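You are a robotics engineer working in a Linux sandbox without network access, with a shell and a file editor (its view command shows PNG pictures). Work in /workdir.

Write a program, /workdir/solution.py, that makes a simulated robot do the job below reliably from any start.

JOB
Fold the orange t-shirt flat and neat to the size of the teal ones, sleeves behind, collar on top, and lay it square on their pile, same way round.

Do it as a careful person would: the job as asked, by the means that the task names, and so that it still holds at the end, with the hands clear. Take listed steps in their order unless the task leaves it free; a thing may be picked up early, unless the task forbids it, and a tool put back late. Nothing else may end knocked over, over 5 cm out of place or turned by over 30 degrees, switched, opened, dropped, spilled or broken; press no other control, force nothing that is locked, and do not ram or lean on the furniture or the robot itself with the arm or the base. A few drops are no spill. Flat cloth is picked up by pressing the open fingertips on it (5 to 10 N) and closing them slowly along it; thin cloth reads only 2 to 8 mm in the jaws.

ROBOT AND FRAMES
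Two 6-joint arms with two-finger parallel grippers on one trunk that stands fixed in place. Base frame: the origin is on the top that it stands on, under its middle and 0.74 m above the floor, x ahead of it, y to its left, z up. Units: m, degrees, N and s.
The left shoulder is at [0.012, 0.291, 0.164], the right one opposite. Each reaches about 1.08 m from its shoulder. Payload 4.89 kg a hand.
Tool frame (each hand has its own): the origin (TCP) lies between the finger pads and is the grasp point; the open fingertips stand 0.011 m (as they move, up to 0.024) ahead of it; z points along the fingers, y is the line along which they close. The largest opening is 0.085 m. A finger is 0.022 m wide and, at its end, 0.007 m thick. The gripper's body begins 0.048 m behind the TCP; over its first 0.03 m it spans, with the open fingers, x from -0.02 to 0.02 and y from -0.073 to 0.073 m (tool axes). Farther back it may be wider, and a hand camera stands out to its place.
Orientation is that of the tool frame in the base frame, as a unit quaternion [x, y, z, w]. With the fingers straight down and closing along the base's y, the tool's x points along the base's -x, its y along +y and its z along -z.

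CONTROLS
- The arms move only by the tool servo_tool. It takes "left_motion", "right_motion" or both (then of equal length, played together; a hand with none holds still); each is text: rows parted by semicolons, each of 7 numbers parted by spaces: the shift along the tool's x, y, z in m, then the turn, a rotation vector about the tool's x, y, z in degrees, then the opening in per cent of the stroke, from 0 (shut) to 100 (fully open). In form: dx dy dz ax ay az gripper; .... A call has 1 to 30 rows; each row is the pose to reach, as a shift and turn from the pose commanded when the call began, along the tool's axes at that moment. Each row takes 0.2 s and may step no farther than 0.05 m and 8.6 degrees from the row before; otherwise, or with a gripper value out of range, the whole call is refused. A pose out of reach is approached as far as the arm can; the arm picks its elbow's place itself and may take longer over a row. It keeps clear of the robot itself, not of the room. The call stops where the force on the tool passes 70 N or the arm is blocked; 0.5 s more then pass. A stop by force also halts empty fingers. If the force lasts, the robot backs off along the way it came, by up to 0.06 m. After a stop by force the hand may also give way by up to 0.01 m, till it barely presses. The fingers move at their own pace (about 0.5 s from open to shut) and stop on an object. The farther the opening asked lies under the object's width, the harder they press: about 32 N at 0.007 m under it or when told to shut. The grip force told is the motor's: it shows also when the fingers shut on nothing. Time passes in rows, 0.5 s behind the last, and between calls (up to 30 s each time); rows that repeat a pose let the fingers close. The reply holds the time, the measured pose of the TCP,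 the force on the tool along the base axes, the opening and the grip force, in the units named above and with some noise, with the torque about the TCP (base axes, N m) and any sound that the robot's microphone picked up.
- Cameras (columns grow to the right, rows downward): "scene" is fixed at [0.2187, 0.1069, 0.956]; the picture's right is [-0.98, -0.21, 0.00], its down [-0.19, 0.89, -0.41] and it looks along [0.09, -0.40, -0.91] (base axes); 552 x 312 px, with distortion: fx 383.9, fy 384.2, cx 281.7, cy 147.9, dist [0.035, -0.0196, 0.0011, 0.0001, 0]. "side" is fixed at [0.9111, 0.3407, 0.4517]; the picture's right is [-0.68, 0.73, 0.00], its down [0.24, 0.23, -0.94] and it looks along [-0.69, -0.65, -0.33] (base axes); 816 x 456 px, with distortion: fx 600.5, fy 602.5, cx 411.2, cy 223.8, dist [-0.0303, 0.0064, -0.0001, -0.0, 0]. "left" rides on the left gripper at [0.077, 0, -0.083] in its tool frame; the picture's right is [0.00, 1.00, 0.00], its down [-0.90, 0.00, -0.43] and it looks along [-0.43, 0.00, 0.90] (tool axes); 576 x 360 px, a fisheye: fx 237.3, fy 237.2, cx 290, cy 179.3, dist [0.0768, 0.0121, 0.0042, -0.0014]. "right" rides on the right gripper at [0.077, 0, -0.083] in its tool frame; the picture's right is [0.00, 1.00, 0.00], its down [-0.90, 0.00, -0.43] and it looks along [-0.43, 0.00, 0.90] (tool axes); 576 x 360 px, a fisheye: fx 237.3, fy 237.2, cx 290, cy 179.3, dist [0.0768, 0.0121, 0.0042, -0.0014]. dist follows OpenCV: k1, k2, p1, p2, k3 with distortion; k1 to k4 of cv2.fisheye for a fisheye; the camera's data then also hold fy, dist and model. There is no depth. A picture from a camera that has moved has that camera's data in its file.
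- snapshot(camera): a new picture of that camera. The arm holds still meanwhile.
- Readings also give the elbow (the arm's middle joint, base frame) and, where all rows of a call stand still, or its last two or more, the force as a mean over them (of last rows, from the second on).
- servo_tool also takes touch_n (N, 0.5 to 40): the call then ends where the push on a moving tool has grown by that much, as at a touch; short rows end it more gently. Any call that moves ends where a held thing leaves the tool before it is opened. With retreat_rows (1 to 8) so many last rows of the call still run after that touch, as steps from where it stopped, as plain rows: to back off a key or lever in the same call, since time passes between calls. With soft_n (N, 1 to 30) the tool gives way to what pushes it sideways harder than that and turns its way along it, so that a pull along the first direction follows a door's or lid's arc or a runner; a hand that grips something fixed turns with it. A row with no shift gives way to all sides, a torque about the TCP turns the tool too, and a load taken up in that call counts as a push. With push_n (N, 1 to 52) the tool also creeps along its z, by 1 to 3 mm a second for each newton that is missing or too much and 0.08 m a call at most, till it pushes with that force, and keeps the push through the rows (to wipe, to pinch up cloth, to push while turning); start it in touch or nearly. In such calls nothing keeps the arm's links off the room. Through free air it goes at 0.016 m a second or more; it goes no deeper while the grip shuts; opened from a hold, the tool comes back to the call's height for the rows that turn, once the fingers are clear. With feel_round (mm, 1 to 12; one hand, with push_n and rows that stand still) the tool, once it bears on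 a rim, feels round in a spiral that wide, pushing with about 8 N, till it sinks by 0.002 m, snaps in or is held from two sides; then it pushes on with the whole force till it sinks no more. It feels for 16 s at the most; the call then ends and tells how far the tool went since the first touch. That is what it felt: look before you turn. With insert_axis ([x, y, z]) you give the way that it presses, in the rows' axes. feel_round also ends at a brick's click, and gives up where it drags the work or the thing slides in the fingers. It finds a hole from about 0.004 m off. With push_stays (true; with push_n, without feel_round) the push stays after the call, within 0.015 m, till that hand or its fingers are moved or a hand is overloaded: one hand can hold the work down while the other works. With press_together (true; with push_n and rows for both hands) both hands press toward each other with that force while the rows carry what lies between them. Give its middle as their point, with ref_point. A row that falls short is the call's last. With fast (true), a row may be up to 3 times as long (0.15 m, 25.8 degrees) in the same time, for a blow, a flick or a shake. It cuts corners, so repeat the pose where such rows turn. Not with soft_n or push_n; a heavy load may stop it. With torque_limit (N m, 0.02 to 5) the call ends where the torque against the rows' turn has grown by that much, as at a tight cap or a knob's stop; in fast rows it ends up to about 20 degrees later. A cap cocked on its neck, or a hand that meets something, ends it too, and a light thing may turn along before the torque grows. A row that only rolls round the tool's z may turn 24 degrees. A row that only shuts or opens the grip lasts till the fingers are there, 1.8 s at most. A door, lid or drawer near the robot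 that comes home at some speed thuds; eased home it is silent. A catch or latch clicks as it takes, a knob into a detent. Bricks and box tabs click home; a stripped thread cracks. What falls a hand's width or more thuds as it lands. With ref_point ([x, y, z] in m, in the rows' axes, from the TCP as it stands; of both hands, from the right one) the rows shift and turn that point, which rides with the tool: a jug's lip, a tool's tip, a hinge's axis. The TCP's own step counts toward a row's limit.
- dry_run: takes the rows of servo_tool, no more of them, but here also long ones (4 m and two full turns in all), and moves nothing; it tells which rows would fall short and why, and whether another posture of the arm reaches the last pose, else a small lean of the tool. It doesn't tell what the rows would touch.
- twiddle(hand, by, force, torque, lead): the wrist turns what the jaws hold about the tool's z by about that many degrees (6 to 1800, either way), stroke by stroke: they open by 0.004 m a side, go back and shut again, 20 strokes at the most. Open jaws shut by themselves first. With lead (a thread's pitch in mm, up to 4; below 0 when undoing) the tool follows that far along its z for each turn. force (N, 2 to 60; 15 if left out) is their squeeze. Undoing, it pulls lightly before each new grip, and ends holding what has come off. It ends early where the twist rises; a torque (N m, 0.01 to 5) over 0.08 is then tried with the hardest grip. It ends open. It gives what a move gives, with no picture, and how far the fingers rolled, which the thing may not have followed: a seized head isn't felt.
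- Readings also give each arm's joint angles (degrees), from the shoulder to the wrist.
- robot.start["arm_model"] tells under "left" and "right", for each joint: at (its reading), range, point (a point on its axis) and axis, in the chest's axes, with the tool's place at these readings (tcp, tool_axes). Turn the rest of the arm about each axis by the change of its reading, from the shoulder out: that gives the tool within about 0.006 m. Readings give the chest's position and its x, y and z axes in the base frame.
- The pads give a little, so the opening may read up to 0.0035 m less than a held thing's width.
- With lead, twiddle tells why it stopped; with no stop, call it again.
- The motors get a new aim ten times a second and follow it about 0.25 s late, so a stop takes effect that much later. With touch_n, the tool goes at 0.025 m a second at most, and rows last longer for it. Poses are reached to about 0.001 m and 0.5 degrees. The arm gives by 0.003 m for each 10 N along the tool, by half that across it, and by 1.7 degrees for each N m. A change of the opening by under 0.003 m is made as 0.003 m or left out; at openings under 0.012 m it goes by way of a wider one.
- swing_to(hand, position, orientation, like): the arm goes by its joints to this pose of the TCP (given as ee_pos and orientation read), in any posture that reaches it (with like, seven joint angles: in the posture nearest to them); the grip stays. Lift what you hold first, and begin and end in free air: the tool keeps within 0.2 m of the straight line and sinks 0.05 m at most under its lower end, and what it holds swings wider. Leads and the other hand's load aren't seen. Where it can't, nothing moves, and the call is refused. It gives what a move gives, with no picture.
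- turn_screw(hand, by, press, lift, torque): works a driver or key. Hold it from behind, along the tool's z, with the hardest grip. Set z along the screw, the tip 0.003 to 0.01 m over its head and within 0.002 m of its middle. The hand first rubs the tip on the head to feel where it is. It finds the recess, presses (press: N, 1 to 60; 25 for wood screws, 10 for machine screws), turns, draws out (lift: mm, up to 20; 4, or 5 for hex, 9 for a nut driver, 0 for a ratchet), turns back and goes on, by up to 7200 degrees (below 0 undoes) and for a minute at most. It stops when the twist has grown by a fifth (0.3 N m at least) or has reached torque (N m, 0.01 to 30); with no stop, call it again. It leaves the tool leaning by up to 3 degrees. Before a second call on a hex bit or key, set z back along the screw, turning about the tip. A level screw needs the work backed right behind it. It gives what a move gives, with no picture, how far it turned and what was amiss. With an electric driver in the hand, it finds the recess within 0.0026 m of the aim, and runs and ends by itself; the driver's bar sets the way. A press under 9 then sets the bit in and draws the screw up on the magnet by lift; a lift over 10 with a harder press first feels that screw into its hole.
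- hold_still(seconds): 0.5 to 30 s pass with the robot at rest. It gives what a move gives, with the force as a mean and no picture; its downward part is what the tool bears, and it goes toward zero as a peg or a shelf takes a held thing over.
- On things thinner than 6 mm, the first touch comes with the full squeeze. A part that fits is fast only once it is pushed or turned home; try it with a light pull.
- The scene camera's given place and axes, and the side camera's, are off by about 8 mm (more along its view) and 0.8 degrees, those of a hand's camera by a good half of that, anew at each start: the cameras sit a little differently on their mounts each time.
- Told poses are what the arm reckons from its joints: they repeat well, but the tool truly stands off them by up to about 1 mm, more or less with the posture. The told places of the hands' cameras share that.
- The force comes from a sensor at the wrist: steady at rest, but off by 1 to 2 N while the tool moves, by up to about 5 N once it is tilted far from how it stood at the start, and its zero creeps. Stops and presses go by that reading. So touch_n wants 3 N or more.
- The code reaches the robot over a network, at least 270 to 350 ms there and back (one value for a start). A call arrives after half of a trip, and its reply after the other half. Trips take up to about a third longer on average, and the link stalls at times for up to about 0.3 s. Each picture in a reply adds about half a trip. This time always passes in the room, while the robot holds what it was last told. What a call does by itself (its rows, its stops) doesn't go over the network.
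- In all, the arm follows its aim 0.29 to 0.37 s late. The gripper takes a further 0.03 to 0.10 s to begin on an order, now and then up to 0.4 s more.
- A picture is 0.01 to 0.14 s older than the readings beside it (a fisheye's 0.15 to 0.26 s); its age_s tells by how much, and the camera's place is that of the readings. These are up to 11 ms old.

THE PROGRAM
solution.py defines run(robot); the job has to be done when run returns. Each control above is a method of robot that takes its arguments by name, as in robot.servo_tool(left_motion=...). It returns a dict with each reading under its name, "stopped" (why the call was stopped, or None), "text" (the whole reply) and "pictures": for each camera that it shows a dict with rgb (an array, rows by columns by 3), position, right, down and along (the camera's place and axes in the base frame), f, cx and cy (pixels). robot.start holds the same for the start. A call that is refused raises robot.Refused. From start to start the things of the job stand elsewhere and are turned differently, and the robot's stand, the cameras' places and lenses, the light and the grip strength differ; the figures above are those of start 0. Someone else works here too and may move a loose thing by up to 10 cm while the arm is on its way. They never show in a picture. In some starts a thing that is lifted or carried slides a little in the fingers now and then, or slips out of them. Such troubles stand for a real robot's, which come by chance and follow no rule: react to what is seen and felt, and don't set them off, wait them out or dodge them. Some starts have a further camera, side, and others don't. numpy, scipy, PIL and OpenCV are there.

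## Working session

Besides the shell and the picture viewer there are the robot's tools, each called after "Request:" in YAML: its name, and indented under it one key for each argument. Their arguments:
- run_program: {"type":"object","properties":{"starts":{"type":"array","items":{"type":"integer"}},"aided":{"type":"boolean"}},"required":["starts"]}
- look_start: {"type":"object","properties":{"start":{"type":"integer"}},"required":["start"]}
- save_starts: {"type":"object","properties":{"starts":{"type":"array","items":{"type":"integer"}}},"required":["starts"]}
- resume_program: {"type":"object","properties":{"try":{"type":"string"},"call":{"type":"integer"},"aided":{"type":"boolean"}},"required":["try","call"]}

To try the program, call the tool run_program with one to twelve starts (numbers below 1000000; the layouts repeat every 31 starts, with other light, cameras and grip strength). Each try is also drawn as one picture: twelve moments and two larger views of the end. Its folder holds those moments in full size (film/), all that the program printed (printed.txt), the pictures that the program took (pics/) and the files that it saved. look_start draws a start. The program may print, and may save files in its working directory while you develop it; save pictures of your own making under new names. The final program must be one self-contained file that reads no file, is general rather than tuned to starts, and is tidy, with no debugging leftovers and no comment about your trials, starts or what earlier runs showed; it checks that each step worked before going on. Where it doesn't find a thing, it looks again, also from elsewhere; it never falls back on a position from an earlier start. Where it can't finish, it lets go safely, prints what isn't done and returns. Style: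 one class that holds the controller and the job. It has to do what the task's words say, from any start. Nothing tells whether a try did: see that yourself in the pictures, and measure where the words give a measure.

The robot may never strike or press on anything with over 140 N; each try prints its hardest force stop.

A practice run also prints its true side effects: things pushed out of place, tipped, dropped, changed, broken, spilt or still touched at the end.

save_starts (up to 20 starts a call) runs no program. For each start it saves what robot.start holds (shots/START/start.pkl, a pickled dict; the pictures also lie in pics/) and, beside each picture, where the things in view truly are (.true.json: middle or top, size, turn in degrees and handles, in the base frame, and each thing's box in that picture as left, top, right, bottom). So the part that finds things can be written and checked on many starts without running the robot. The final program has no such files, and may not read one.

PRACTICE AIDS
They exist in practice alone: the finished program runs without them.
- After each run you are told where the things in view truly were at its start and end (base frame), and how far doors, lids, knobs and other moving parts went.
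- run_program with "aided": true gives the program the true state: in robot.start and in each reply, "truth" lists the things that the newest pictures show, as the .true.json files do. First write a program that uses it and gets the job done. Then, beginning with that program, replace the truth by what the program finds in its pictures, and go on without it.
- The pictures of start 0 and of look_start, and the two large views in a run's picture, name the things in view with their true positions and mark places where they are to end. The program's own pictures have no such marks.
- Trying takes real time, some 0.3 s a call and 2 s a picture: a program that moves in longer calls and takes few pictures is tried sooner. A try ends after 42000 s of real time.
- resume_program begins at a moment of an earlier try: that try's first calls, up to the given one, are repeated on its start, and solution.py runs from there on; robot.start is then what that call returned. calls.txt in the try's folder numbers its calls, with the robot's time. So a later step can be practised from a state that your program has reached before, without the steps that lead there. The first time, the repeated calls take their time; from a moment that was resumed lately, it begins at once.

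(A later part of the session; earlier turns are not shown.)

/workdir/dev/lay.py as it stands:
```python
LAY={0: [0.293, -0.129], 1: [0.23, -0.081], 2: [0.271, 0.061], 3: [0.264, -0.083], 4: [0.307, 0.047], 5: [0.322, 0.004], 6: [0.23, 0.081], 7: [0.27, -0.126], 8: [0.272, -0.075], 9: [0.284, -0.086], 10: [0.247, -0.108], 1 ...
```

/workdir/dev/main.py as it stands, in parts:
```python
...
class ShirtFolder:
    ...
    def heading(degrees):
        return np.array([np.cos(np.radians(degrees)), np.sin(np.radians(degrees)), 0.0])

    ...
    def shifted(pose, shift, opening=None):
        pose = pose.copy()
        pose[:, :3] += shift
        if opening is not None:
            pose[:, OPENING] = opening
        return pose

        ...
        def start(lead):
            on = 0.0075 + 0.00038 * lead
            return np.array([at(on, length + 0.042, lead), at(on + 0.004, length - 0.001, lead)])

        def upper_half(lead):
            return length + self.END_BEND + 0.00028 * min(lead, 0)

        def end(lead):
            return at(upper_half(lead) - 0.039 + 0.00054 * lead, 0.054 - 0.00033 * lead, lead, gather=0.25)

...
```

```bash
cd /workdir && sed -n 330,620p dev/main.py
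```

```text
        return (x > 0) & (x < np.polyval(self.table_edge, y) - 0.005)

    def find_table_edge(self, views):
        """Where floor shows beyond the table, notes the edge and that no wall stands there."""
        warm, known = self.plan_view(views, 'warm', 0.0)
        x, y = np.moveaxis(self.grid, -1, 0)
        beyond = known & (x > 0.72) & (np.abs(y) < 0.35)
        if not beyond.any() or warm[beyond].mean() < 0.4:
            return
        table = known & ~binary_fill_holes(warm > 0.5) & (x < 0.72) & (np.abs(y) < 0.4)
        columns = table.any(axis=0)
        self.table_edge = np.array(theilslopes((x * table).max(axis=0)[columns], y[0, columns])[:2])
        self.ahead = np.inf

    def place(self, shape, along, across):
        """Base-frame points, given along the shape from its collar and across from its middle."""
        return (np.array([shape['x'], shape['y'], shape['z']])
                + np.multiply.outer(along, self.heading(shape['angle']))
                + np.multiply.outer(across, self.heading(shape['angle'] + 90)))

    @staticmethod
    def extent(shape, along):
        """How far the shape shows to its plus and to its minus side at that distance from the collar."""
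        share = -along / shape['length']
        return [shape[side + '_top'] + share * (shape[side + '_hem'] - shape[side + '_top'])
                for side in ('plus', 'minus')]

    def outline(self, shape):
        corners = np.vstack([self.PATTERN, self.PATTERN[-2::-1] * [1, -1]])
        run = np.r_[0, np.cumsum(np.linalg.norm(np.diff(corners, axis=0), axis=1))]
        steps = np.linspace(0, run[-1], 240, endpoint=False)
        along, across = (shape['scale'] * np.interp(steps, run, values) for values in corners.T)
        along = along.clip(-shape['length'])
        plus, minus = self.extent(shape, along)
        return self.place(shape, along, across.clip(-minus, plus))

    def silhouette(self, shape):
        cells = (self.outline(shape)[:, :2] - self.grid[0, 0]) / self.CELL
        mask = np.zeros(self.grid.shape[:2], np.uint8)
        return cv2.fillPoly(mask, [np.int32(cells[:, ::-1] * 16)], 1, shift=4)

    def search(self, shape, colour, known, angles):
        """The shape put where it best covers the colour and has none of it round about."""
        picture = np.float32((colour - 0.5) * known)
        middle = np.array(picture.shape) // 2
        x, y = self.grid[tuple(middle)]
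        best = (-np.inf, shape)
        for angle in angles:
            inside = self.silhouette(dict(shape, x=x, y=y, angle=angle))
            left, top, width, height = cv2.boundingRect(inside)
            kernel = 2 * np.float32(inside) - cv2.dilate(inside, np.ones((13, 13), np.uint8))
            top, left = max(top - 6, 0), left - 6
            kernel = kernel[top:top + height + 12, left:left + width + 12]
            pad = max(kernel.shape)
            scores = cv2.matchTemplate(np.pad(picture, pad), kernel, cv2.TM_CCORR)
            cell = np.unravel_index(scores.argmax(), scores.shape)
            dx, dy = (np.array(cell) - pad - (top, left)) * self.CELL
            if scores[cell] > best[0]:
                best = (scores[cell], dict(shape, x=x + dx, y=y + dy, angle=angle))
        return best[1]

    def fit(self, shape, free, views, colour, calibrate=False):
        """The shape with its free values set so that its outline lies on the colour's edges.

        Near views count most, and an edge that shows the side of the pile is left out. To calibrate
        is to fit also how far each camera sits off its told place.
        """
        spread = [{'x': 0.1, 'y': 0.1, 'z': 0.002, 'angle': 20, 'scale': 0.1}.get(name, 0.03) for name in free]
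        usual = [shape[name] for name in free]
        if calibrate:
            spread, usual = spread + [0.003, 0.003, 0.005, 0.005, 0.005, 0.005] * 2, usual + [0] * 12

        def adopt(steps):
            values = usual + (steps - 1) * spread
            if calibrate:
                self.mounts = values[len(free):].reshape(2, 2, 3)
            return dict(shape, **dict(zip(free, values)))

        def misfit(steps, weights):
            points = self.outline(adopt(steps))
            offsets = [weight * self.sample(view, colour + '_edge', points)
                       for view, weight in zip(views, weights)]
            return np.r_[np.arcsinh(np.concatenate(offsets)) / 2, steps - 1]

        steps = np.ones(len(spread))
        for _ in range(2):
            points, weights = self.outline(adopt(steps)), []
            outward = np.cross(UP, np.roll(points, -1, axis=0) - np.roll(points, 1, axis=0))
            for view in views:
                rays = points - view['position']
                usable = self.sample(view, colour + '_seen', points) > 0.99
                if colour == 'teal':
                    usable &= (rays * outward).sum(axis=1) > 0
                error = 0.0015 + 0.01 * np.linalg.norm(rays[:, :2], axis=1)
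                weights.append(usable * np.linalg.norm(rays, axis=1) / view['f'] / error)
            steps = least_squares(misfit, steps, args=(weights,), diff_step=0.005, max_nfev=20).x
        return adopt(steps)

    def agreement(self, shape, colour, known):
        """Overlap of the shape with the patches of colour that touch it, from 0 to 1."""
        inside = self.silhouette(shape) > 0
        if (inside & known).sum() <= 0.45 * inside.sum():
            return 0.0
        parts = label((colour > 0.5) & known)[0]
        patches = np.isin(parts, parts[inside & (parts > 0)]) | (inside & ~known)
        patches = binary_fill_holes(binary_closing(patches, np.ones((7, 7))))
        return (patches & inside & known).sum() / ((patches | inside) & known).sum()

    def distance(self, shape, other):
        return np.linalg.norm(self.outline(shape) - self.outline(other), axis=1).max()

    def track(self, shape, free, views, colour, any_way):
        """Finds the shape in the views: where it was, or else anywhere on the table."""
        cover, known = self.plan_view(views, colour, shape['z'])
        cover *= self.on_table()
        near = self.fit(shape, free, views, colour)
        found = (self.agreement(near, cover, known), near)
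        if found[0] < 0.9 or any_way:
            angles = shape['angle'] + (np.arange(0, 360, 6) if any_way else np.arange(-48, 49, 6))
            anywhere = self.fit(self.search(shape, cover, known, angles), free, views, colour)
            found = max(found, (self.agreement(anywhere, cover, known), anywhere), key=lambda f: f[0])
        return found

    def collar_mark(self, shape, views):
        """How much darker the collar's seams are than the cloth about them, in the nearest view."""
        view = min(views, key=lambda v: np.linalg.norm(v['position'] - self.place(shape, -0.1, 0)))
        along, across = np.meshgrid(np.arange(-0.075, -0.025, 0.002), np.arange(-0.04, 0.04, 0.002))
        patch = self.sample(dict(view, green=np.float32(view['rgb'][..., 1])), 'green',
                            self.place(shape, along, across))
        detail = cv2.GaussianBlur(patch, (0, 0), 1.2) - cv2.GaussianBlur(patch, (0, 0), 4)
        return detail.std() / (patch.mean() + 1)

    def find_pile(self, views, whole=False):
        """Updates the pile from the views; with whole also its size, height and collar end."""
        first, free = self.pile is None, self.PLACE
        guess = dict(dict.fromkeys(self.CUTS, 0.09), x=0.4, y=0.0, z=0.031, angle=0, scale=1, length=0.22)
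        match, pile = self.track(self.pile or guess, free, views, 'teal', first)
        if match < 0.65:
            return False
        if first or self.distance(pile, self.pile) > 0.015:
            self.pile_views = []
        self.pile_views = views + self.pile_views[:4]
        self.pile = self.fit(pile, free, self.pile_views, 'teal')
        if whole:
            x, y, _ = self.place(self.pile, -self.pile['length'], 0)
            ways = [self.pile, dict(self.pile, x=x, y=y, angle=self.pile['angle'] + 180)]
            pile = max(ways, key=lambda way: self.collar_mark(way, views))
            free += self.CUTS + ('length', 'z')
            self.pile = self.squared(self.fit(dict(pile, z=guess['z']), free, self.pile_views, 'teal'))
        return True

    def squared(self, shape):
        """The shape with its axis along the middle between its sides, and these made parallel."""
        plus_hem, plus_top, minus_hem, minus_top = (shape[name] for name in self.CUTS)
        x, y, _ = self.place(shape, 0.0, (plus_top - minus_top) / 2)
        skew = np.degrees((plus_top - minus_top - plus_hem + minus_hem) / 2 / shape['length'])
        half = (plus_hem + plus_top + minus_hem + minus_top) / 4
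        return dict(shape, x=x, y=y, angle=shape['angle'] + skew, **dict.fromkeys(self.CUTS, half))

    def model(self, stage):
        """The shape that the shirt has at a stage, lying where it was seen last."""
        shape = dict(self.shirt or dict(x=0.3, y=0.0, angle=0.0, scale=1.0))
        shape.update(dict.fromkeys(self.CUTS, 1.0), length=-self.PATTERN[0, 0] * shape['scale'], z=0.004)
        for name in self.STAGES[stage]:
            shape[name] = self.pile[name]
            shape['z'] += 0.001
        return shape

    def find_shirt(self, views, stage, least=0.85):
        """Updates the shirt from the views, if they show it at this stage.

        Folds that come out far from where they belong are kept in their place instead.
        """
        guess, cuts = self.shirt if stage == self.stage else self.model(stage), self.STAGES[stage]
        for free in (self.PLACE + cuts, self.PLACE):
            match, shirt = self.track(guess, free, views, 'orange', self.shirt is None)
            if stage == 'strip':
                shirt = self.squared(shirt)
            if all(abs(shirt[name] - self.pile[name]) < 0.04 for name in cuts):
                break
        if match < least:
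            return False
        if stage != self.stage or self.distance(shirt, self.shirt) > (0.025 if stage == 'open' else 0.012):
            self.shirt_views = []
        self.shirt_views = views + self.shirt_views[:4]
        if stage == 'open':
            shirt = self.fit(dict(shirt, length=1.0), free + ('scale',), self.shirt_views, 'orange', True)
            shirt['length'] = -self.PATTERN[0, 0] * shirt['scale']
        else:
            shirt = self.fit(shirt, free, self.shirt_views, 'orange')
        self.shirt, self.stage = shirt, stage
        return True

    def lookouts(self):
        """Poses from which the hands' cameras see the table, one after the other."""
        for x, left, right, z in ((0.4, 0.22, -0.22, 0.3), (0.44, 0.42, -0.42, 0.3), (0.45, 0.12, -0.12, 0.36),
                                  (0.45, 0.5, 0.0, 0.34), (0.45, 0.0, -0.5, 0.34)):
            yield self.pose([(x, left), (x, right)], z, opening=100)

    def survey(self):
        """Finds the table's edge, the pile and the open shirt."""
        first_views = self.look()
        for pose in self.lookouts():
            self.move(pose)
            views = self.look()
            if self.ahead == self.AHEAD:
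                self.find_table_edge(views)
            if self.shirt is None and self.find_shirt(views, 'open'):
                self.shirt_views += first_views
            if self.pile is None:
                self.find_pile(views)
            if self.shirt and self.pile:
                return self.study_pile()
        raise RuntimeError('the pile was not found' if self.shirt else 'no open shirt was found')

    def pile_lookout(self):
        """Which hand is nearer to the pile, and the pose with that hand's camera above it."""
        middle = self.place(self.pile, -self.pile['length'] / 2, 0.0)
        near = int(middle[1] < 0)
        places = np.array([(0.42, middle[1] - SIDES[near] * 0.42)] * 2)
        places[near] = max(middle[0], 0.36), middle[1] - SIDES[near] * 0.025
        return near, self.pose(places, 0.26, opening=100)

    def view_pile(self):
        self.move(self.pile_lookout()[1])
        return self.look()

    def study_pile(self):
        """Measures the pile from straight above, searching for it if it has gone."""
        lookouts = self.lookouts()
        for _ in range(6):
            before = self.pile
            if self.find_pile(self.view_pile()):
                if self.distance(before, self.pile) < 0.04 and self.find_pile(self.pile_views[:2], whole=True):
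                    return
            else:
                self.move(next(lookouts, self.now()))
                self.find_pile(self.look())
        raise RuntimeError('the pile was not found')

    # ---------------------------------------------------------------- handling the cloth

    def pinch(self, grip, opening, force, refine=True):
        """Pinches the shirt with both hands at grip(), after a last look from just above.

        Without refine that look only tells whether the shirt still lies where it did. The jaws
        gather the cloth slowly and make the last stretch in one step, which gives the full squeeze.
        """
        for _ in range(5):
            aim = grip()
            hover = self.shifted(aim, 0.08 * UP, 100)
            above = hover.copy()
            above[:, 2] = np.maximum(self.now()[:, 2] - 0.08, hover[:, 2])
            self.move(above, hover)
            if not self.find_shirt(self.look(), self.stage, least=0.78):
                raise RuntimeError('the shirt no longer lies as it did')
            if np.abs(grip() - aim)[:, :2].max() < 0.02:
                break
        aim = self.shifted(grip() if refine else aim, 0, opening)
        self.move(self.shifted(aim, 0.04 * UP), self.shifted(aim, 0.01 * UP), aim, end_level=True)
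        closing = [opening] * 3 + [*np.arange(opening, 0.45 * opening, -6), 0]
        self.servo(np.array([self.shifted(self.now(), 0, step) for step in closing]), push_n=force)
        self.check_free()
        self.move(*[self.shifted(self.now(), 0.003 * UP)] * 3)
        self.check_hold()
        self.way_back = [self.now()]

    def holds(self, least=ONE_LAYER):
        return min(self.reading[name + '_grip_width'] for name in HANDS) >= least

    def check_hold(self, least=ONE_LAYER):
        if not self.holds(least):
            raise RuntimeError('a hand holds too little cloth')

    def tuck(self, *waypoints):
        """Takes a side through its fold. If a hand loses it near the end, the way out is onward."""
        rows = self.plan(*waypoints, step=0.03)
        try:
            self.play(rows)
        except RuntimeError:
            done = len(self.way_back) - 1
            if done > 0.7 * len(rows) and not self.holds():
                self.way_back = list(rows[done:])
            raise

    def carry(self, *waypoints, step=0.03):
        self.move(*waypoints, step=step, paired=True)
        self.check_hold()

    def release(self, opening, away):
        """Opens the jaws a little and draws them off the fold by these shifts."""
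```

```bash
cd /workdir && sed -n 620,890p dev/main.py
```

```text
        """Opens the jaws a little and draws them off the fold by these shifts."""
        self.way_back = []
        here = self.shifted(self.now(), 0.003 * UP, opening)
        self.move(here, here, *[self.shifted(here, shift) for shift in away], step=0.03)

    def let_go(self):
        """Takes what the hands hold back to the table the way it came, opens them and lifts them."""
        way_back, self.way_back = self.way_back, []
        with suppress(*self.troubles):
            self.play(self.subdivide(way_back, 0.048))
        with suppress(*self.troubles):
            here = self.shifted(self.now(), 0.004 * UP, self.openings.clip(50))
            clear = self.shifted(here, np.outer((0.16 - here[:, 2]).clip(0), UP))
            self.play(self.subdivide([here, here, here, clear], 0.03))

    def far_side(self):
        return 1 if self.heading(self.shirt['angle'] + 90)[0] > 0 else -1

    def line_grip(self, at_hem, at_top):
        """The hands on a line along the shirt, given by its distances across at the two ends."""
        shirt = self.shirt
        shoulder = np.interp(abs(at_top) / shirt['scale'], *self.PATTERN[7:3:-1].T[::-1]) * shirt['scale']
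        ends = self.place(shirt, np.array([self.INSET - shirt['length'], shoulder - self.INSET]),
                          np.array([at_hem, at_top]))
        return self.pose(ends[np.argsort(-ends[:, 1])], 0.029, yaw=shirt['angle'] % 180)

    def look_along(self):
        """Lifts the hands from the ends of the shirt to where they see all of it."""
        self.move(self.pose(self.now()[:, :2] * [0, 1] + (0.37, 0), 0.2, opening=100))

    def fold_far_side(self):
        """Tucks the far side behind, and draws the shirt square to where both arms reach it."""
        half, side = self.pile['plus_top'] + self.SIDE_BEND, self.far_side()
        self.pinch(lambda: self.line_grip(side * half, side * half), 45, 7)
        held = self.now()
        flap = self.PATTERN[:, 1].max() * self.shirt['scale'] - half
        apart = np.linalg.norm(held[0, :2] - held[1, :2])
        middle = held[:, 1].mean().clip(-0.08, 0.08)
        pile, room = self.outline(self.pile)[:, 1], apart / 2 + 0.055
        middle = min(middle, pile.min() - room) if pile.mean() > middle else max(middle, pile.max() + room)
        line = min(0.485, np.polyval(self.table_edge, middle) - 0.03)
        ends = np.column_stack([(line, line), middle + SIDES * apart / 2])
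        self.tuck(self.shifted(held, 0.035 * UP - 0.015 * X),
                  self.pose(ends - (flap + 0.085, 0), flap + 0.04, tilt=30),
                  self.pose(ends - (0.035, 0), 0.032, tilt=27),
                  self.pose(ends, 0.029, tilt=27))
        angle = 90 * np.sign(self.heading(self.shirt['angle'])[1])
        self.shirt.update(x=line - half, y=middle + np.sign(angle) * (apart / 2 + 0.04), angle=angle)
        self.release(22, [0.008 * UP + 0.022 * X, 0.06 * UP + 0.02 * X])
        self.look_along()

    def fold_near_side(self):
        """Tucks the near side behind: the cloth is raised about the far fold and laid back.

        It rises in an arc, so that its flap passes over the far sleeve without pushing that up.
        The hand at the hem leans more and comes down sooner, as its flap has no sleeve.
        """
        side = self.far_side()
        fold, width = 'plus' if side > 0 else 'minus', 2 * (self.pile['plus_top'] + self.SIDE_BEND)
        self.pinch(lambda: self.line_grip(side * (self.shirt[fold + '_hem'] - width),
                                          side * (self.shirt[fold + '_top'] - width)), 45, 7)
        held, far = self.now(), self.heading(self.shirt['angle'] + 90 * side)
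        at_hem = SIDES * self.heading(self.shirt['angle'])[1] < 0
        leaning = held.copy()
        leaning[:, TILT] = np.where(at_hem, -45, -20)
        top = (width - 0.018) * UP
        self.tuck(self.shifted(held, 0.01 * far + 0.04 * UP),
                  self.shifted((held + leaning) / 2, 0.05 * far + 0.11 * UP),
                  self.shifted(leaning, 0.11 * far + top - 0.012 * UP),
                  self.shifted(leaning, width * far + top),
                  self.shifted(leaning, (width - 0.015) * far + top),
                  self.shifted(leaning, 0.09 * far + np.outer(np.where(at_hem, 0.05, 0.088), UP)),
                  self.shifted(leaning, 0.018 * far + 0.008 * UP),
                  self.shifted(leaning, 0.003 * far + 0.004 * UP))
        self.release(22, [0.005 * UP - 0.02 * far, 0.06 * UP - 0.02 * far])
        self.look_along()

    def across(self, middle, z, yaw, tilt=0.0, spread=TAUT, gather=1.0):
        """The hands side by side about a middle, as they hold the strip.

        Their wrists lean apart, and both away from the arm that stands near the pile, which turns
        that arm's shoulder out of the way of the hanging cloth.
        """
        places = middle + np.outer(SIDES, (self.GRIP + spread) * self.heading(yaw))
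        splays = self.SPLAYS + gather * np.array(self.GATHER)
        return self.pose(places, z, yaw, tilt, splays if self.pile['y'] > 0 else splays[::-1])

    def backed_out(self, pose):
        return self.shifted(pose, [self.rotation(hand, pose[hand]).apply(-0.055 * UP) for hand in (0, 1)])

    def shoulder_gap(self, pose):
        """How far the arms' shoulders, at this pose, stay from a strip that hangs at the collar end."""
        edge = self.place(self.pile, 0.0, np.linspace(-1, 1, 9) * self.pile['plus_top'])
        cloth = np.vstack([edge + z * UP for z in np.linspace(0, 0.2, 9)])
        arms = [self.skeleton(hand, pose[hand, None])[:2] for hand in (0, 1)]
        return min(self.gap(centres[0, :17], radii[:17], cloth, np.zeros(1)) for centres, radii in arms)

    def laying_way(self):
        """How far from its collar to hold the strip, and the poses that then lay it on the pile.

        A positive lead has the fingers point back along the cloth. The collar end touches down with
        as little lead as keeps the arms out of its way. The less lead they allow at the other end,
        the sooner and the higher they stop, as the cloth then curves out from the fingers.
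        """
        pile, length = self.pile, self.pile['length']
        yaw = (pile['angle'] + 90) % 180
        sense = -np.sign(self.heading(yaw - 90) @ self.heading(pile['angle']))
        off_centre = -0.003 * np.sign(pile['y']) * self.heading(yaw)

        def at(on, over, lead, gather=1.0):
            middle = self.place(pile, -on, 0.0) + off_centre
            return self.across(middle, pile['z'] + 0.011 + over, yaw, sense * lead, gather=gather)

        def start(lead):
            on = 0.0075 + 0.00038 * lead
            return np.array([at(on, length + 0.042, lead), at(on + 0.004, length - 0.001, lead)])

        def upper_half(lead):
            return length + self.END_BEND + 0.00028 * min(lead, 0)

        def end(lead):
            return at(upper_half(lead) - 0.039 + 0.00054 * lead, 0.054 - 0.00033 * lead, lead, gather=0.25)

        def fits(lead):
            return self.least_slack(start(lead)) >= 0 and self.shoulder_gap(start(lead)[1]) > 0.03

        def room(lead):
            return min(0, self.least_slack(np.array([end(lead), self.backed_out(end(lead))])))

        first = next(filter(fits, range(15, 45, 5)), 45) if sense > 0 else 0
        last = max(range(45, -56, -5), key=room)
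        halfway = at(length / 2 - 0.01, length / 2 + 0.019, (first + max(last, 0)) / 2)
        return upper_half(last), [*start(first), halfway, end(last)]

    def hang_over_pile(self):
        """Carries the hanging strip to the pile's collar end, and after the pile if that has moved."""
        for _ in range(4):
            before, here, start = self.pile, self.now(), self.laying_way()[1][0]
            via = start[:, :3].mean(axis=0) * [0, 0.7, 1] + 0.39 * X
            turning = zip(np.linspace(here[:, :3].mean(axis=0), via, 9),
                          np.linspace(here[0, YAW], start[0, YAW], 9))
            self.carry(*[self.across(place, via[2], yaw) for place, yaw in turning][1:], start, step=0.035)
            if not self.find_pile(self.look()):
                self.carry(self.across(via, via[2], start[0, YAW]))
                self.find_pile(self.look())
            elif self.distance(before, self.pile) < 0.02:
                return
        raise RuntimeError('the pile was lost from view')

    def plan_laying(self):
        """The rows that lay the hanging strip down; they stop a little short where room is lacking."""
        _, (_, *way, end) = self.laying_way()
        for short in np.outer((0, 0.012, 0.024, 0.036), self.heading(self.pile['angle']) + 0.7 * UP):
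            with suppress(RuntimeError):
                return self.plan(*way, self.shifted(end, short), step=0.03, paired=True)
        raise RuntimeError('the arms have no room over the pile')

    def lay_on_pile(self):
        """Lifts the strip across its middle and lays it on the pile, the hem half below."""
        self.study_pile()
        upper_half, way = self.laying_way()

        def grip():
            strip = self.squared(self.shirt)
            yaw = (self.pile['angle'] + 90) % 180 + self.wrapped(strip['angle'] - self.pile['angle'])
            return self.across(self.place(strip, -upper_half, 0.0), 0.036, yaw, spread=0, gather=0)

        self.move(self.shifted(grip(), 0.17 * UP + np.outer(SIDES, 0.1 * Y), 100))
        self.pinch(grip, 65, 9, refine=False)
        self.check_hold(self.TWO_LAYERS)
        middle, yaw = self.now()[:, :3].mean(axis=0), self.now()[0, YAW]
        self.carry(self.across(middle, 0.1, yaw, gather=0), self.across(middle, way[0][0, 2], yaw))
        self.hang_over_pile()
        self.play(self.plan_laying())
        self.stage, self.way_back = 'laid', []
        here = self.shifted(self.now(), 0, 28)
        self.move(here, here, here, self.backed_out(here), step=0.03, paired=True)
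        self.move(self.shifted(self.now(), 0.07 * UP + np.outer(SIDES, 0.04 * self.heading(here[0, YAW])), 100))

    def pat(self, spot):
        """Presses lightly on the pile with the nearer hand, which leans if it needs the room."""
        near, pose = self.pile_lookout()
        pose[near, :3], pose[near, OPENING] = spot + 0.035 * UP, 30
        rise = np.outer(np.arange(2) == near, UP)
        for tilt in range(0, 50, 10):
            pose[near, TILT] = tilt
            above = self.shifted(pose, 0.075 * rise)
            if self.least_slack(np.array([above, pose])) >= 0:
                self.move(above, self.shifted(pose, 0.045 * rise))
                self.servo(self.subdivide([pose], 0.005), touch_n=6)
                self.move(above)
                return

    def pat_flat(self):
        """Pats the folded shirt flat, from its fold to its collar and from its middle outwards."""
        self.move(self.pile_lookout()[1])
        for along, across in product((-0.85, -0.57, -0.28), (0.0, 0.65, -0.65)):
            self.pat(self.place(self.pile, along * self.pile['length'], across * self.pile['plus_top']))

    # ---------------------------------------------------------------- the job

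    def next_stage(self):
        if self.stage == 'open':
            return 'plus side folded' if self.far_side() > 0 else 'minus side folded'
        return 'strip'

    def recognise(self, stages):
        """Looks at the shirt, also from elsewhere, till it shows one of the stages, the likelier first."""
        for pose in (None, *self.lookouts()):
            if pose is not None:
                self.move(pose)
            views = self.look()
            if any(self.find_shirt(views, stage) for stage in stages):
                return
        raise RuntimeError('the shirt does not lie smooth')

    def packet_overhang(self):
        """How far the orange reaches past the pile at its collar, its fold and its two sides."""
        pile = self.pile
        cover, known = self.plan_view(self.view_pile(), 'orange', pile['z'] + 0.032)
        parts = label((cover > 0.5) & known & self.on_table())[0]
        cells = self.grid[np.isin(parts, parts[(self.silhouette(pile) > 0) & (parts > 0)])]
        if not len(cells):
            raise RuntimeError('it is not seen there')
        ways = np.array([self.heading(pile['angle'] + turn)[:2] for turn in (0, 180, 90, 270)]).T
        return (cells @ ways).max(axis=0) - (self.outline(pile)[:, :2] @ ways).max(axis=0)

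    def check_packet(self):
        """Checks from above that the folded shirt has the pile's size and lies within its edges."""
        overhang = self.packet_overhang()
        for what, off in (('an edge', overhang), ('its size', overhang.reshape(2, 2).sum(axis=1))):
            if np.abs(off).max() > self.TOLERANCE:
                raise RuntimeError(f'{what} is off by {np.abs(off).max():.3f} m')

    def fold(self):
        """Takes the step that the shirt's stage calls for, and takes it again if it fails."""
        steps = {'open': self.fold_far_side, 'plus side folded': self.fold_near_side,
                 'minus side folded': self.fold_near_side, 'strip': self.lay_on_pile}
        for _ in range(self.ATTEMPTS):
            likely = [self.next_stage(), self.stage]
            try:
                steps[self.stage]()
            except self.troubles as trouble:
                print(f'A step failed: {trouble}')
                self.let_go()
                likely.reverse()
            if self.stage == 'laid':
                return
            self.recognise(likely)
        raise RuntimeError('the steps keep failing')

    def do_job(self):
        try:
            self.survey()
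            self.fold()
            self.pat_flat()
            self.check_packet()
        except self.troubles as trouble:
            self.let_go()
            rest = 'does not lie neatly' if self.stage == 'laid' else 'is not folded and laid'
            print(f'Not done: the shirt {rest} on the pile, as {trouble}.')
        else:
            print('The shirt lies folded on the pile.')


def run(robot):
    ShirtFolder(robot).do_job()
```

```bash
cd /workdir && cat dev/build.py && cat dev/var.py && cat dev/meas.py && cat dev/piles.py | head -50 && cat dev/bias.py
```

```text
import sys
s=open('dev/main.py').read(); s=s[:s.index('def run(robot)')]
open('solution.py','w').write(s+open('dev/lay.py').read()+'\n'+open('dev/var.py').read()+open('dev/harness.py').read())
VAR={}
import sys,re,os; sys.path.insert(0,'dev')
from cam import *
from piles import PILES
from scipy.ndimage import label,binary_fill_holes
# meas.py RUN : packet outline (mm) in the true pile frame, from the last picture above it; sheet in dev/a.png
ims=[]; res=0.001; H=0.16; A_=[]
D=sorted(glob.glob(f'runs/{sys.argv[1]}_start*'),key=lambda d:int(d.split('start')[1]))
for d in D:
    n=int(d.split('start')[1]); x,y,yaw=PILES[n%31]; a=np.radians(yaw+90); u=np.array([np.cos(a),np.sin(a),0]); v=np.cross([0,0,1],u); c=np.array([x,y,0.061])
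    p=load(sorted(glob.glob(d+'/pics/*_'+('left' if y>0 else 'right')+'.png'))[int(sys.argv[2]) if len(sys.argv)>2 else -1])
    g=np.arange(H,-H,-res); A,B=np.meshgrid(g,g,indexing='ij'); P=c+A[...,None]*u+B[...,None]*v; P[...,2]=np.interp(A,[-0.1,0.06,0.11],[0.063,0.06,0.047])
    U,V=project(p,P); im=cv2.remap(p['rgb'],U.astype(np.float32),V.astype(np.float32),cv2.INTER_CUBIC)
    f=cv2.GaussianBlur(im.astype(np.float32),(0,0),1)+2; f/=f.sum(-1,keepdims=True); w=f[...,0]-f[...,2]; rim=np.median(np.r_[w[:15].ravel(),w[:,:15].ravel()]); core=np.median(w[90:150,120:200])
    m=(w>rim+0.42*(core-rim))|((f[...,1]>0.42)&(f[...,2]<0.25)); m[200:250,95:225]=1
    m|=(im.min(-1)>1.12*np.median(im[265:300,40:280].min(-1)))&(np.abs(B)<0.075)&(A<-0.07)&(A>-0.108)
    m=cv2.morphologyEx(m.astype(np.uint8),cv2.MORPH_OPEN,np.ones((3,3))); L=label(m)[0]; m=binary_fill_holes(L==L[150,160])
    pts=np.c_[A[m],B[m]]*1000; hull=cv2.convexHull(pts.astype(np.float32)); (cu,cv_),(l,w_),an=cv2.minAreaRect(hull)
    if abs((an+90)%180-90)>45: l,w_,an=w_,l,an-90
    an=(an+90)%180-90; W=lambda a0:np.ptp(pts[np.abs(pts[:,0]-a0)<3,1])
    row=[pts[:,0].min(),pts[:,0].max(),pts[:,1].min(),pts[:,1].max(),l,w_,an,W(-65),W(0),W(60),100*m.sum()/(l*w_)]
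    t=open(d+'/log.txt').read() if os.path.exists(d+'/log.txt') else ''; va=re.search(r'variant \d+ (.*)',t); R=re.search(r'RESULT \S+ top (\S+).*neck \[(\S+), (\S+)\]',t); ro=re.search(r'CHOSEN (.*)',t)
    print('%6d L%-2d u %4.0f %3.0f v %4.0f %3.0f size %3.0fx%3.0f an %2.0f W %3.0f %3.0f %3.0f fill %2.0f'%(n,n%31,*row),*(['z%.0f neck %.0f %.0f'%tuple(1000*float(k) for k in R.groups())] if R else []),ro[1] if ro else '',re.sub("[{}' ]",'',va[1]) if va else ''); A_.append(row)
    im=np.uint8(np.clip(im*(205/np.percentile(im[90:150,120:200,0],50)),0,255))
    cv2.rectangle(im,(int((H-0.0945)/res),int((H-0.1145)/res)),(int((H+0.0945)/res),int((H+0.1145)/res)),(0,0,255),1)
    cv2.putText(im,str(n),(22,32),0,0.55,(255,255,0),2); ims.append(im[15:-15,20:-20])
print('mean',np.round(np.mean(A_,0)))
cols=min(4,len(ims))
while len(ims)%cols: ims.append(ims[0]*0)
cv2.imwrite('dev/a.png',np.vstack([np.hstack(ims[i:i+cols]) for i in range(0,len(ims),cols)])[...,::-1])
PILES={0:(0.276,0.313,104),1:(0.366,0.353,64),2:(0.275,-0.342,-61),3:(0.386,0.345,83),4:(0.309,-0.362,-110),5:(0.303,0.432,77),6:(0.282,-0.329,-75),7:(0.424,0.332,106),8:(0.284,0.284,88),9:(0.329,0.274,114),10:(0.372,0.305,112),11:(0.346,0.378,79),12:(0.356,0.303,80),13:(0.406,0.34,76),14:(0.289,0.316,62),15:(0.305,0.378,108),16:(0.348,0.378,116),17:(0.307,0.355,69),18:(0.396,0.45,109),19:(0.269,0.324,91)}
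import re,glob,sys,numpy as np; sys.path.insert(0,'dev')
from piles import PILES
R=[]
for d in sorted([d for a in sys.argv[1:] for d in glob.glob(f'runs/{a}_*')],key=lambda d:int(d.split('start')[1])%31):
    n=int(d.split('start')[1]); T=open(d+'/log.txt').read(); x,y,yaw=PILES[n%31]; a=np.radians(yaw+90); u=np.array([np.cos(a),np.sin(a)]); v=np.array([-u[1],u[0]])
    m=re.findall(r'PILEFIT \[\s*(\S+)\s+(\S+)\s+(\S+)\s*\] (\S+) w(\S+) l(\S+)',T)[-1]; m=list(map(float,m)); e=(np.array(m[:2])-[x,y])*1000
    r=re.search(r'RESULT \S+ top (\S+) cor (\[\[.*?\]\]) neck (\[.*?\])',T); c=np.array(eval(r[2]))*1000; nk=np.array(eval(r[3]))*1000; ch=re.search(r'CHOSEN (\S+) (\S+)',T)
    R.append([n%31,int(d[5:8]),e@u,e@v,(m[3]-yaw-90+180)%360-180,1000*m[5],c[:2,0].min(),c[2:,0].max(),nk[0],nk[1],(c[:,1].min()+c[:,1].max())/2,int(ch[1]),int(ch[2])])
R=np.array(R); np.set_printoptions(linewidth=150,suppress=True); print('L run eu ev eang len fold shoulder neck_u neck_v mid_v first last'); print(np.round(R).astype(int))
for name,k in (('rev',np.isin(R[:,0],(2,4,6))),('hub',R[:,11]>=40),('rest',~np.isin(R[:,0],(2,4,6))&(R[:,11]<40))): print(name,k.sum(),np.round(R[k,2:11].mean(0),1),np.round(R[k,2:11].std(0),1))
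```

```bash
cd /workdir && cat dev/harness*.py | head -150; ls dev | head -100; ls
```

```text
import traceback
class Dev(ShirtFolder):
    def __init__(s,robot):
        super().__init__(robot); s.f=open('log.txt','w'); s.T={}; s.merge(robot.start); s.key=None
        if s.T:
            c0=np.array(s.T['orange']['centre'][:2]); s.key=min(LAY,key=lambda k:np.linalg.norm(c0-LAY[k])); V=VAR.get(s.key,{}); s.__dict__.update(V); s.say('variant',s.key,V)
    def say(s,*a): print(*a,file=s.f,flush=True)
    def merge(s,r):
        for t in r.get('truth') or []:
            k='orange' if 'orange' in t['name'] else 'teal' if 'teal' in t['name'] and t['centre'][2]>0.02 else None
            if k: s.T[k]=t
    def look(s):
        R=[s.robot.snapshot(camera=h) for h in HANDS]
        for r in R: s.merge(r)
        s.say('LOOK')
        return [s.digest(r['pictures'][h],i) for i,(r,h) in enumerate(zip(R,HANDS))]
    def servo(s,rows,**o):
        try: super().servo(rows,**o)
        finally:
            r=s.reading; s.say('  t%.1f'%r['t'],[q.name for q in traceback.extract_stack() if q.name not in ('servo','play','move')][-1],np.round(s.now()[:,:6],3).tolist(),'w',[r[h+'_grip_width'] for h in HANDS],'F',[r[h+'_ft_force'] for h in HANDS],'G',[r[h+'_grasp_force'] for h in HANDS])
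    def track(s,shape,free,views,colour,any_way):
        m=super().track(shape,free,views,colour,any_way); s.say('   match',colour,len(free),'%.3f'%m[0]); return m
    def find_shirt(s,views,stage,**k):
        ok=super().find_shirt(views,stage,**k)
        if ok: s.say('SHIRT',s.stage,{k:round(float(v),3) for k,v in s.shirt.items()},'neck',np.round(s.place(s.shirt,-0.014,0.)[:2],3)); s.say('TRUE',s.T.get('orange'))
        return ok
    def study_pile(s):
        super().study_pile(); P=s.pile; s.say('PILEFIT',np.round(s.place(P,-P['length']/2,0.),3),'%.1f w%.3f l%.3f'%(s.wrapped(P['angle']),2*P['plus_top'],P['length']),s.T.get('teal'))
    def result(s):
        s.look()
        if 'teal' in s.T:
            t=s.T['teal']; pc=np.array(t['centre']); pu=s.heading(t['yaw']+90); T=s.T['orange']; pv=np.cross(UP,pu)
            rel=lambda q:[round(float((np.array(q)-pc)@k),3) for k in (pu,pv)]
            s.say('RESULT',s.key,'top',T['top_z'],'cor',sorted(rel(q) for q in T['corners']),'neck',rel(T['neck']),'own',[rel(q) for q in T['own_corners']]); s.say('LAST',T)
        else: pc=s.place(s.pile,-s.pile['length']/2,0.); pu=s.heading(s.pile['angle'])
        s.say('PILE',*pc[:2],*pu[:2])
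    def plan_laying(s):
        r=super().plan_laying(); s.say('CHOSEN',int(r[0,0,4]),int(r[-1,0,4])); return r
    FAIL=0; n_holds=0
    def check_hold(s,*a):
        s.n_holds+=1
        if s.n_holds==s.FAIL: raise RuntimeError('pretended weak hold')
        super().check_hold(*a)
    DROP=None; pinches=0
    def pinch(s,*a,**k):
        super().pinch(*a,**k); s.pinches+=1
    def play(s,rows):
        if s.DROP and s.way_back and s.pinches==s.DROP[0]:
            (_,share,hand),s.DROP=s.DROP,None; k=int(share*len(rows)); super().play(rows[:k])
            o=np.zeros(2); o[hand]=30; here=s.now(); s.servo(np.array([s.shifted(here,0,o)]*3+[here]*3))
            raise RuntimeError('dropped on purpose at %d of %d'%(k,len(rows)))
        super().play(rows)
    def pat_flat(s):
        s.view_pile(); s.side(); T=s.T.get('orange'); s.say('BEFORE',T); super().pat_flat()
    def side(s):
        if s.T and 'side' in s.robot.start['pictures']: s.merge(s.robot.snapshot(camera='side'))
    def let_go(s):
        s.say('TROUBLE',traceback.format_exc()); super().let_go()
    def packet_overhang(s):
        o=super().packet_overhang(); s.say('OVERHANG',np.round(1000*o)); return o
def run(robot):
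    d=Dev(robot)
    try: d.do_job(); d.side(); d.result()
    except Exception as e: d.say(traceback.format_exc()); print('FAILED',repr(e)[:150]); d.look()
a.png
b.png
bias.py
build.py
bx.py
cam.py
chk.py
crop.py
e1.py
e2.py
e3.py
e4.py
e5.py
e6.py
e7.py
e8.py
elb.py
exp_base.py
fin.py
folds.py
g.py
harness.py
hov.py
hub.py
hv.py
k2.py
kin.py
lay.py
lib.py
lib2.py
lib3.py
m.py
m_left.png
m_scene.png
m_side.png
main.py
main_v13.py
main_v16.py
main_v18.py
main_v24.py
main_v26.py
meas.py
mock.py
mock2.py
orth.py
piles.py
replay.py
rev.py
rnd.py
sheet.py
sidef.py
st.py
strip.py
t1.py
t2.py
var.py
w.py
w2.py
w3.py
x1.py
x2.py
x3.py
x4.py
x5.py
x6.py
dev
pics
runs
shots
solution.py
start0
```

```bash
cd /workdir && cp dev/main.py dev/main_v27.py && python3 dev/bias.py 025 031 033 && cat dev/mock2.py | head -60
```

```text
L run eu ev eang len fold shoulder neck_u neck_v mid_v first last
[[   0   25   -2    0    0  222 -118   96   97    0    1   44   45]
 [   0   25   -2    0    0  223 -114   88   90   -2    3   45   45]
 [   0   33   -4    1    0  223 -125   79   85   16    7   44   45]
 [   2   31    1    2   -1  224 -106   90   90    4    6    0   45]
 [   2   33   -1    0   -1  222 -110  102  102   -7   -2    0   50]
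 [   4   31   -1    1    0  222 -110   91   99  -12   -2    0   25]
 [   4   33    0    1    0  219 -108   99   99    8    5    0   25]
 [   5   31   -1    1   -1  224 -116   89   97   -5    1   44   45]
 [   6   25   -1    0   -1  221 -120   94   94   -5   -6    0   40]
 [   6   33    1    1   -1  223 -113   91   97    0    2    0   35]
 [   7   25   -1    0    0  222 -102   96   98    3   -2   14   25]
 [   7   33    0    1    0  223 -119   96  101   -6   -3   14   25]
 [   8   33   -2   -1    0  224 -116   92   98    1   -3   44   45]
 [   9   25   -1    0    0  222 -118   95  100    4    2   34   40]
 [   9   31    0   -1    0  223 -112   94   95    0   -2   34   45]
 [  10   25   -1    0    0  222 -111   99   98   -3   -2   24   35]
 [  11   25   -2    1   -1  221 -118   93   95   -9   -8   25   45]
 [  11   33   -2   -1   -1  222 -117   91   96   -8   -8   25   45]
 [  14   25    0    1    0  221 -116   94   93    8    0   45   45]
 [  14   33   -1    0    0  223 -120   87   97   19   12   45   45]
 [  15   25   -1    0    0  223 -118   90   95    2    0   44   35]
 [  15   33   -1    0    0  223 -117   91  100    7    2   45   40]
 [  16   25   -3    0    0  221 -117   92   98   -5   -6   25   20]
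 [  16   33   -4   -1    0  222 -119   89   97   -6   -5   24   20]
 [  18   31   -1    0    0  221 -108   93   97    3    0   14    5]
 [  18   33   -1    0    0  221 -110   89   99   15    2   14    5]
 [  19   25   -3   -1    0  224 -116   86   89   -2    0   44   45]
 [  19   25   -3    0    0  225 -121   93   80  -12   -5   44   45]
 [  19   31   -2    0    0  225 -120   87   89   12    8   44   45]
 [  19   33   -1   -1    0  224 -119   90   85    3    0   44   45]]
rev 6 [  -0.3    0.6   -0.8  221.8 -111.2   94.5   96.8   -2.     0.7] [1.  0.6 0.4 1.6 4.5 4.5 3.9 6.8 4. ]
hub 13 [  -1.8   -0.1   -0.2  223.4 -118.2   89.4   91.9    3.6    1.9] [1.  0.7 0.2 1.1 2.8 4.1 5.9 8.3 4.4]
rest 11 [  -1.4    0.    -0.1  221.8 -113.7   93.4   97.6   -1.1   -3. ] [1.2 0.8 0.3 0.7 5.3 2.9 1.8 6.7 3.2]
# synthetic robot + renderer for main.py
import sys,time,pickle,json,traceback; sys.path.insert(0,'dev')
from main import *
from t1 import truth0,frame0
class Mock:
    class Refused(Exception): pass
    def __init__(s,n,pile=None):
        s.start=pickle.load(open(f'shots/{n}/start.pkl','rb')); s.st=dict(s.start); s.calls=0; s.snaps=0; s.F=ShirtFolder(s); s.pinches=0; s.hold=False; s.log=[]
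        o,u,v=frame0(n); t=o+0.447*u; s.shirt=dict(x=t[0],y=t[1],z=0.004,angle=np.degrees(np.arctan2(u[1],u[0])),scale=1,length=1,**dict.fromkeys(s.F.CUTS,1.0))
        from piles import PILES; q=pile or PILES[n]; T=dict(centre=[q[0],q[1],0.031],yaw=q[2]); a=T['yaw']+90; c=np.array(T['centre'])+0.11*s.F.heading(a); s.rev=c[1]<0
        s.pile=dict(x=c[0],y=c[1],z=0.031,angle=a,scale=1,length=0.221,**dict.fromkeys(s.F.CUTS,0.09)); s.rays={}
    def servo_tool(s,**kw):
        s.calls+=1
        for h in HANDS:
            rows=np.array([[float(x) for x in r.split()] for r in kw[h+'_motion'].split(';')]); assert len(rows)<=30
            prev=np.zeros(7)
            for r in rows:
                assert np.linalg.norm(r[:3]-prev[:3])<=0.05,r; assert np.degrees((Rotation.from_rotvec(prev[3:6],degrees=True).inv()*Rotation.from_rotvec(r[3:6],degrees=True)).magnitude())<=8.6; prev=r
            R=Rotation.from_quat(s.st[h+'_orientation']); s.st[h+'_ee_pos']=np.array(s.st[h+'_ee_pos'])+R.apply(r[:3]); s.st[h+'_orientation']=list((R*Rotation.from_rotvec(r[3:6],degrees=True)).as_quat()); s.st[h+'_grip_width']=max(r[6]*0.00085,0.0062); s.st[h+'_grasp_force']=25
        s.st['t']+=0.2*len(rows)+0.9; P=np.array([s.st[h+'_ee_pos'] for h in HANDS])
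        if 'push_n' in kw:
            s.pinches+=1; s.hold=True; F=s.F; rel=P-F.place(s.shirt,0.,0.); s.al=rel@F.heading(s.shirt['angle']); s.ac=rel@F.heading(s.shirt['angle']+90); s.log.append(np.round(np.c_[s.al,s.ac],3).tolist())
            for h in HANDS: s.st[h+'_ee_pos'][2]-=0.008
        elif s.hold and r[6]>10:
            s.hold=False; side='plus' if s.ac[0]>0 else 'minus'
            if s.pinches<3: s.shirt.update({side+'_hem':abs(s.ac[s.al.argmin()]),side+'_top':abs(s.ac[s.al.argmax()])},length=0.447)
            if s.pinches==1:
                a=90*np.sign(s.F.heading(s.shirt['angle'])[1]); k=s.al.argmax(); s.shirt.update(angle=a,x=P[k,0]-0.02-abs(s.ac[k]),y=P[k,1]-np.sign(a)*s.al[k])
            if s.pinches==3: s.shirt=dict(s.pile,z=0.06)
        return dict(s.st)
    def snapshot(s,camera):
        p=dict(s.start['pictures'][camera]); R=Rotation.from_quat(s.st[camera+'_orientation'])
        p['position']=s.st[camera+'_ee_pos']+R.apply([0.077,0,-0.083]); ax=R.apply([[0,1,0],[-0.902,0,-0.431],[-0.431,0,0.902]]); p['right'],p['down'],p['along']=ax; s.snaps+=1
        v=dict(p,hand=0,axes=ax); im=np.full(p['rgb'].shape,150,np.uint8)
        def poly(P,c):
            a,b,_=s.F.project(v,P); cv2.fillPoly(im,[np.int32(np.c_[a,b]*8)],c,cv2.LINE_AA,3)
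        rect=lambda x0,x1,y0,y1:np.vstack([np.linspace(a,b,60) for a,b in zip(*(lambda q:(q,np.roll(q,-1,0)))(np.array([(x0,y0,0),(x1,y0,0),(x1,y1,0),(x0,y1,0)])))])
        if not s.rev: poly(rect(0.6,1.5,-1.2,1.2),(150,110,90))
        poly(s.F.outline(s.pile),(30,140,140)); poly(s.F.place(s.pile,np.array([-.045,-.05,-.05,-.045]),np.array([-.03,-.03,.03,.03])),(15,90,90))
        if not s.hold: poly(s.F.outline(s.shirt),(200,100,40))
        p['rgb']=im; return dict(s.st,pictures={camera:p})
class F(ShirtFolder):
    def why(s,rows):
        out=[]
        for hand in (0,1):
            c,r,st=s.skeleton(hand,rows[:,hand]); mast=np.linspace((0.0, 0.0, 0.05), (-0.2, 0.0, 0.9), 18)
            room=dict(reach=0.8-st,behind=(c[...,0]-r).min(-1)-s.BEHIND,ahead=s.ahead-(c[...,0]+r).max(-1),own=s.gap(c[:,:17],r[:17],c[:,-21:],r[-21:])-0.05,mast=s.gap(c,r,mast,np.full(18,.025))-.025,other=s.gap(c,r,s.skeleton(1-hand,rows[:,1-hand])[0],r)-0.036)
            out+=[(round(float(v.min()),3),k,hand,int(v.argmin()),len(rows),np.round(rows[v.argmin(),hand,:6],2).tolist()) for k,v in room.items()]
        return min(out)
    def lean_clear(s,rows,*a):
        r=super().lean_clear(rows,*a)
        if s.least_slack(r)<-0.001: print('   ',[f.name for f in traceback.extract_stack()[-4:-3]],s.why(r))
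        return r
    def servo(s,rows,**o):
        if 'touch_n' in o: print(int(np.abs(rows[-1,:,4]).max()),end=' ')
        super().servo(rows,**o)
    def play(s,rows,**o):
        if len(rows) and s.robot.hold and s.robot.pinches==3 and rows[-1,0,2]<0.15 and rows[0,0,2]>0.2: print('  lay',[np.round(rows[k,:,4:6]).astype(int).tolist() for k in (0,len(rows)//2,-1)],end=' ')
        super().play(rows,**o)
if __name__=='__main__':
```

```bash
cd /workdir && python3 - <<'E'
s=open('dev/main.py').read()
s=s.replace("""        return upper_half(last), [*start(first), halfway, end(last)]
""","""        creep = 0.0001 * first * self.heading(pile['angle'])
        return upper_half(last), [self.shifted(pose, creep) for pose in (*start(first), halfway, end(last))]
""")
s=s.replace("""        as little lead as keeps the arms out of its way. The less lead they allow at the other end,
        the sooner and the higher they stop, as the cloth then curves out from the fingers.
""","""        as little lead as keeps the arms out of its way, since lead makes it creep after the hands.
        The less lead they allow at the other end, the sooner and the higher they stop, as the cloth
        then curves out from the fingers.
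""")
open('dev/main.py','w').write(s)
E
time python3 dev/mock2.py 0 19 8 14 2 2>&1 | tail -30; python3 dev/build.py
```

```text
  lay [[[45, 4], [45, 39]], [[45, 4], [45, 39]], [[45, -1], [45, 32]]] 0 0 0 10 10 20 30 20 30 The shirt lies folded on the pile.
0 ok t 123 calls 56 snaps 22 cpu 7
  lay [[[45, 4], [45, 39]], [[45, 3], [45, 38]], [[45, -1], [45, 32]]] 0 0 0 20 10 20 30 30 30 The shirt lies folded on the pile.
19 ok t 123 calls 56 snaps 22 cpu 9
  lay [[[45, 4], [45, 39]], [[45, 3], [45, 38]], [[45, -1], [45, 32]]] 0 0 0 10 0 10 20 20 30 The shirt lies folded on the pile.
8 ok t 122 calls 56 snaps 22 cpu 6
  lay [[[45, 4], [45, 39]], [[45, 3], [45, 38]], [[45, -1], [45, 32]]] 0 0 0 10 10 0 30 30 20 The shirt lies folded on the pile.
14 ok t 126 calls 57 snaps 22 cpu 7
  lay [[[0, 39], [0, 4]], [[12, 33], [12, 3]], [[50, 32], [50, -1]]] 20 20 30 10 10 10 0 The shirt lies folded on the pile.
2 ok t 112 calls 50 snaps 22 cpu 8
real	0m37.533s
user	0m35.733s
sys	0m4.456s
```

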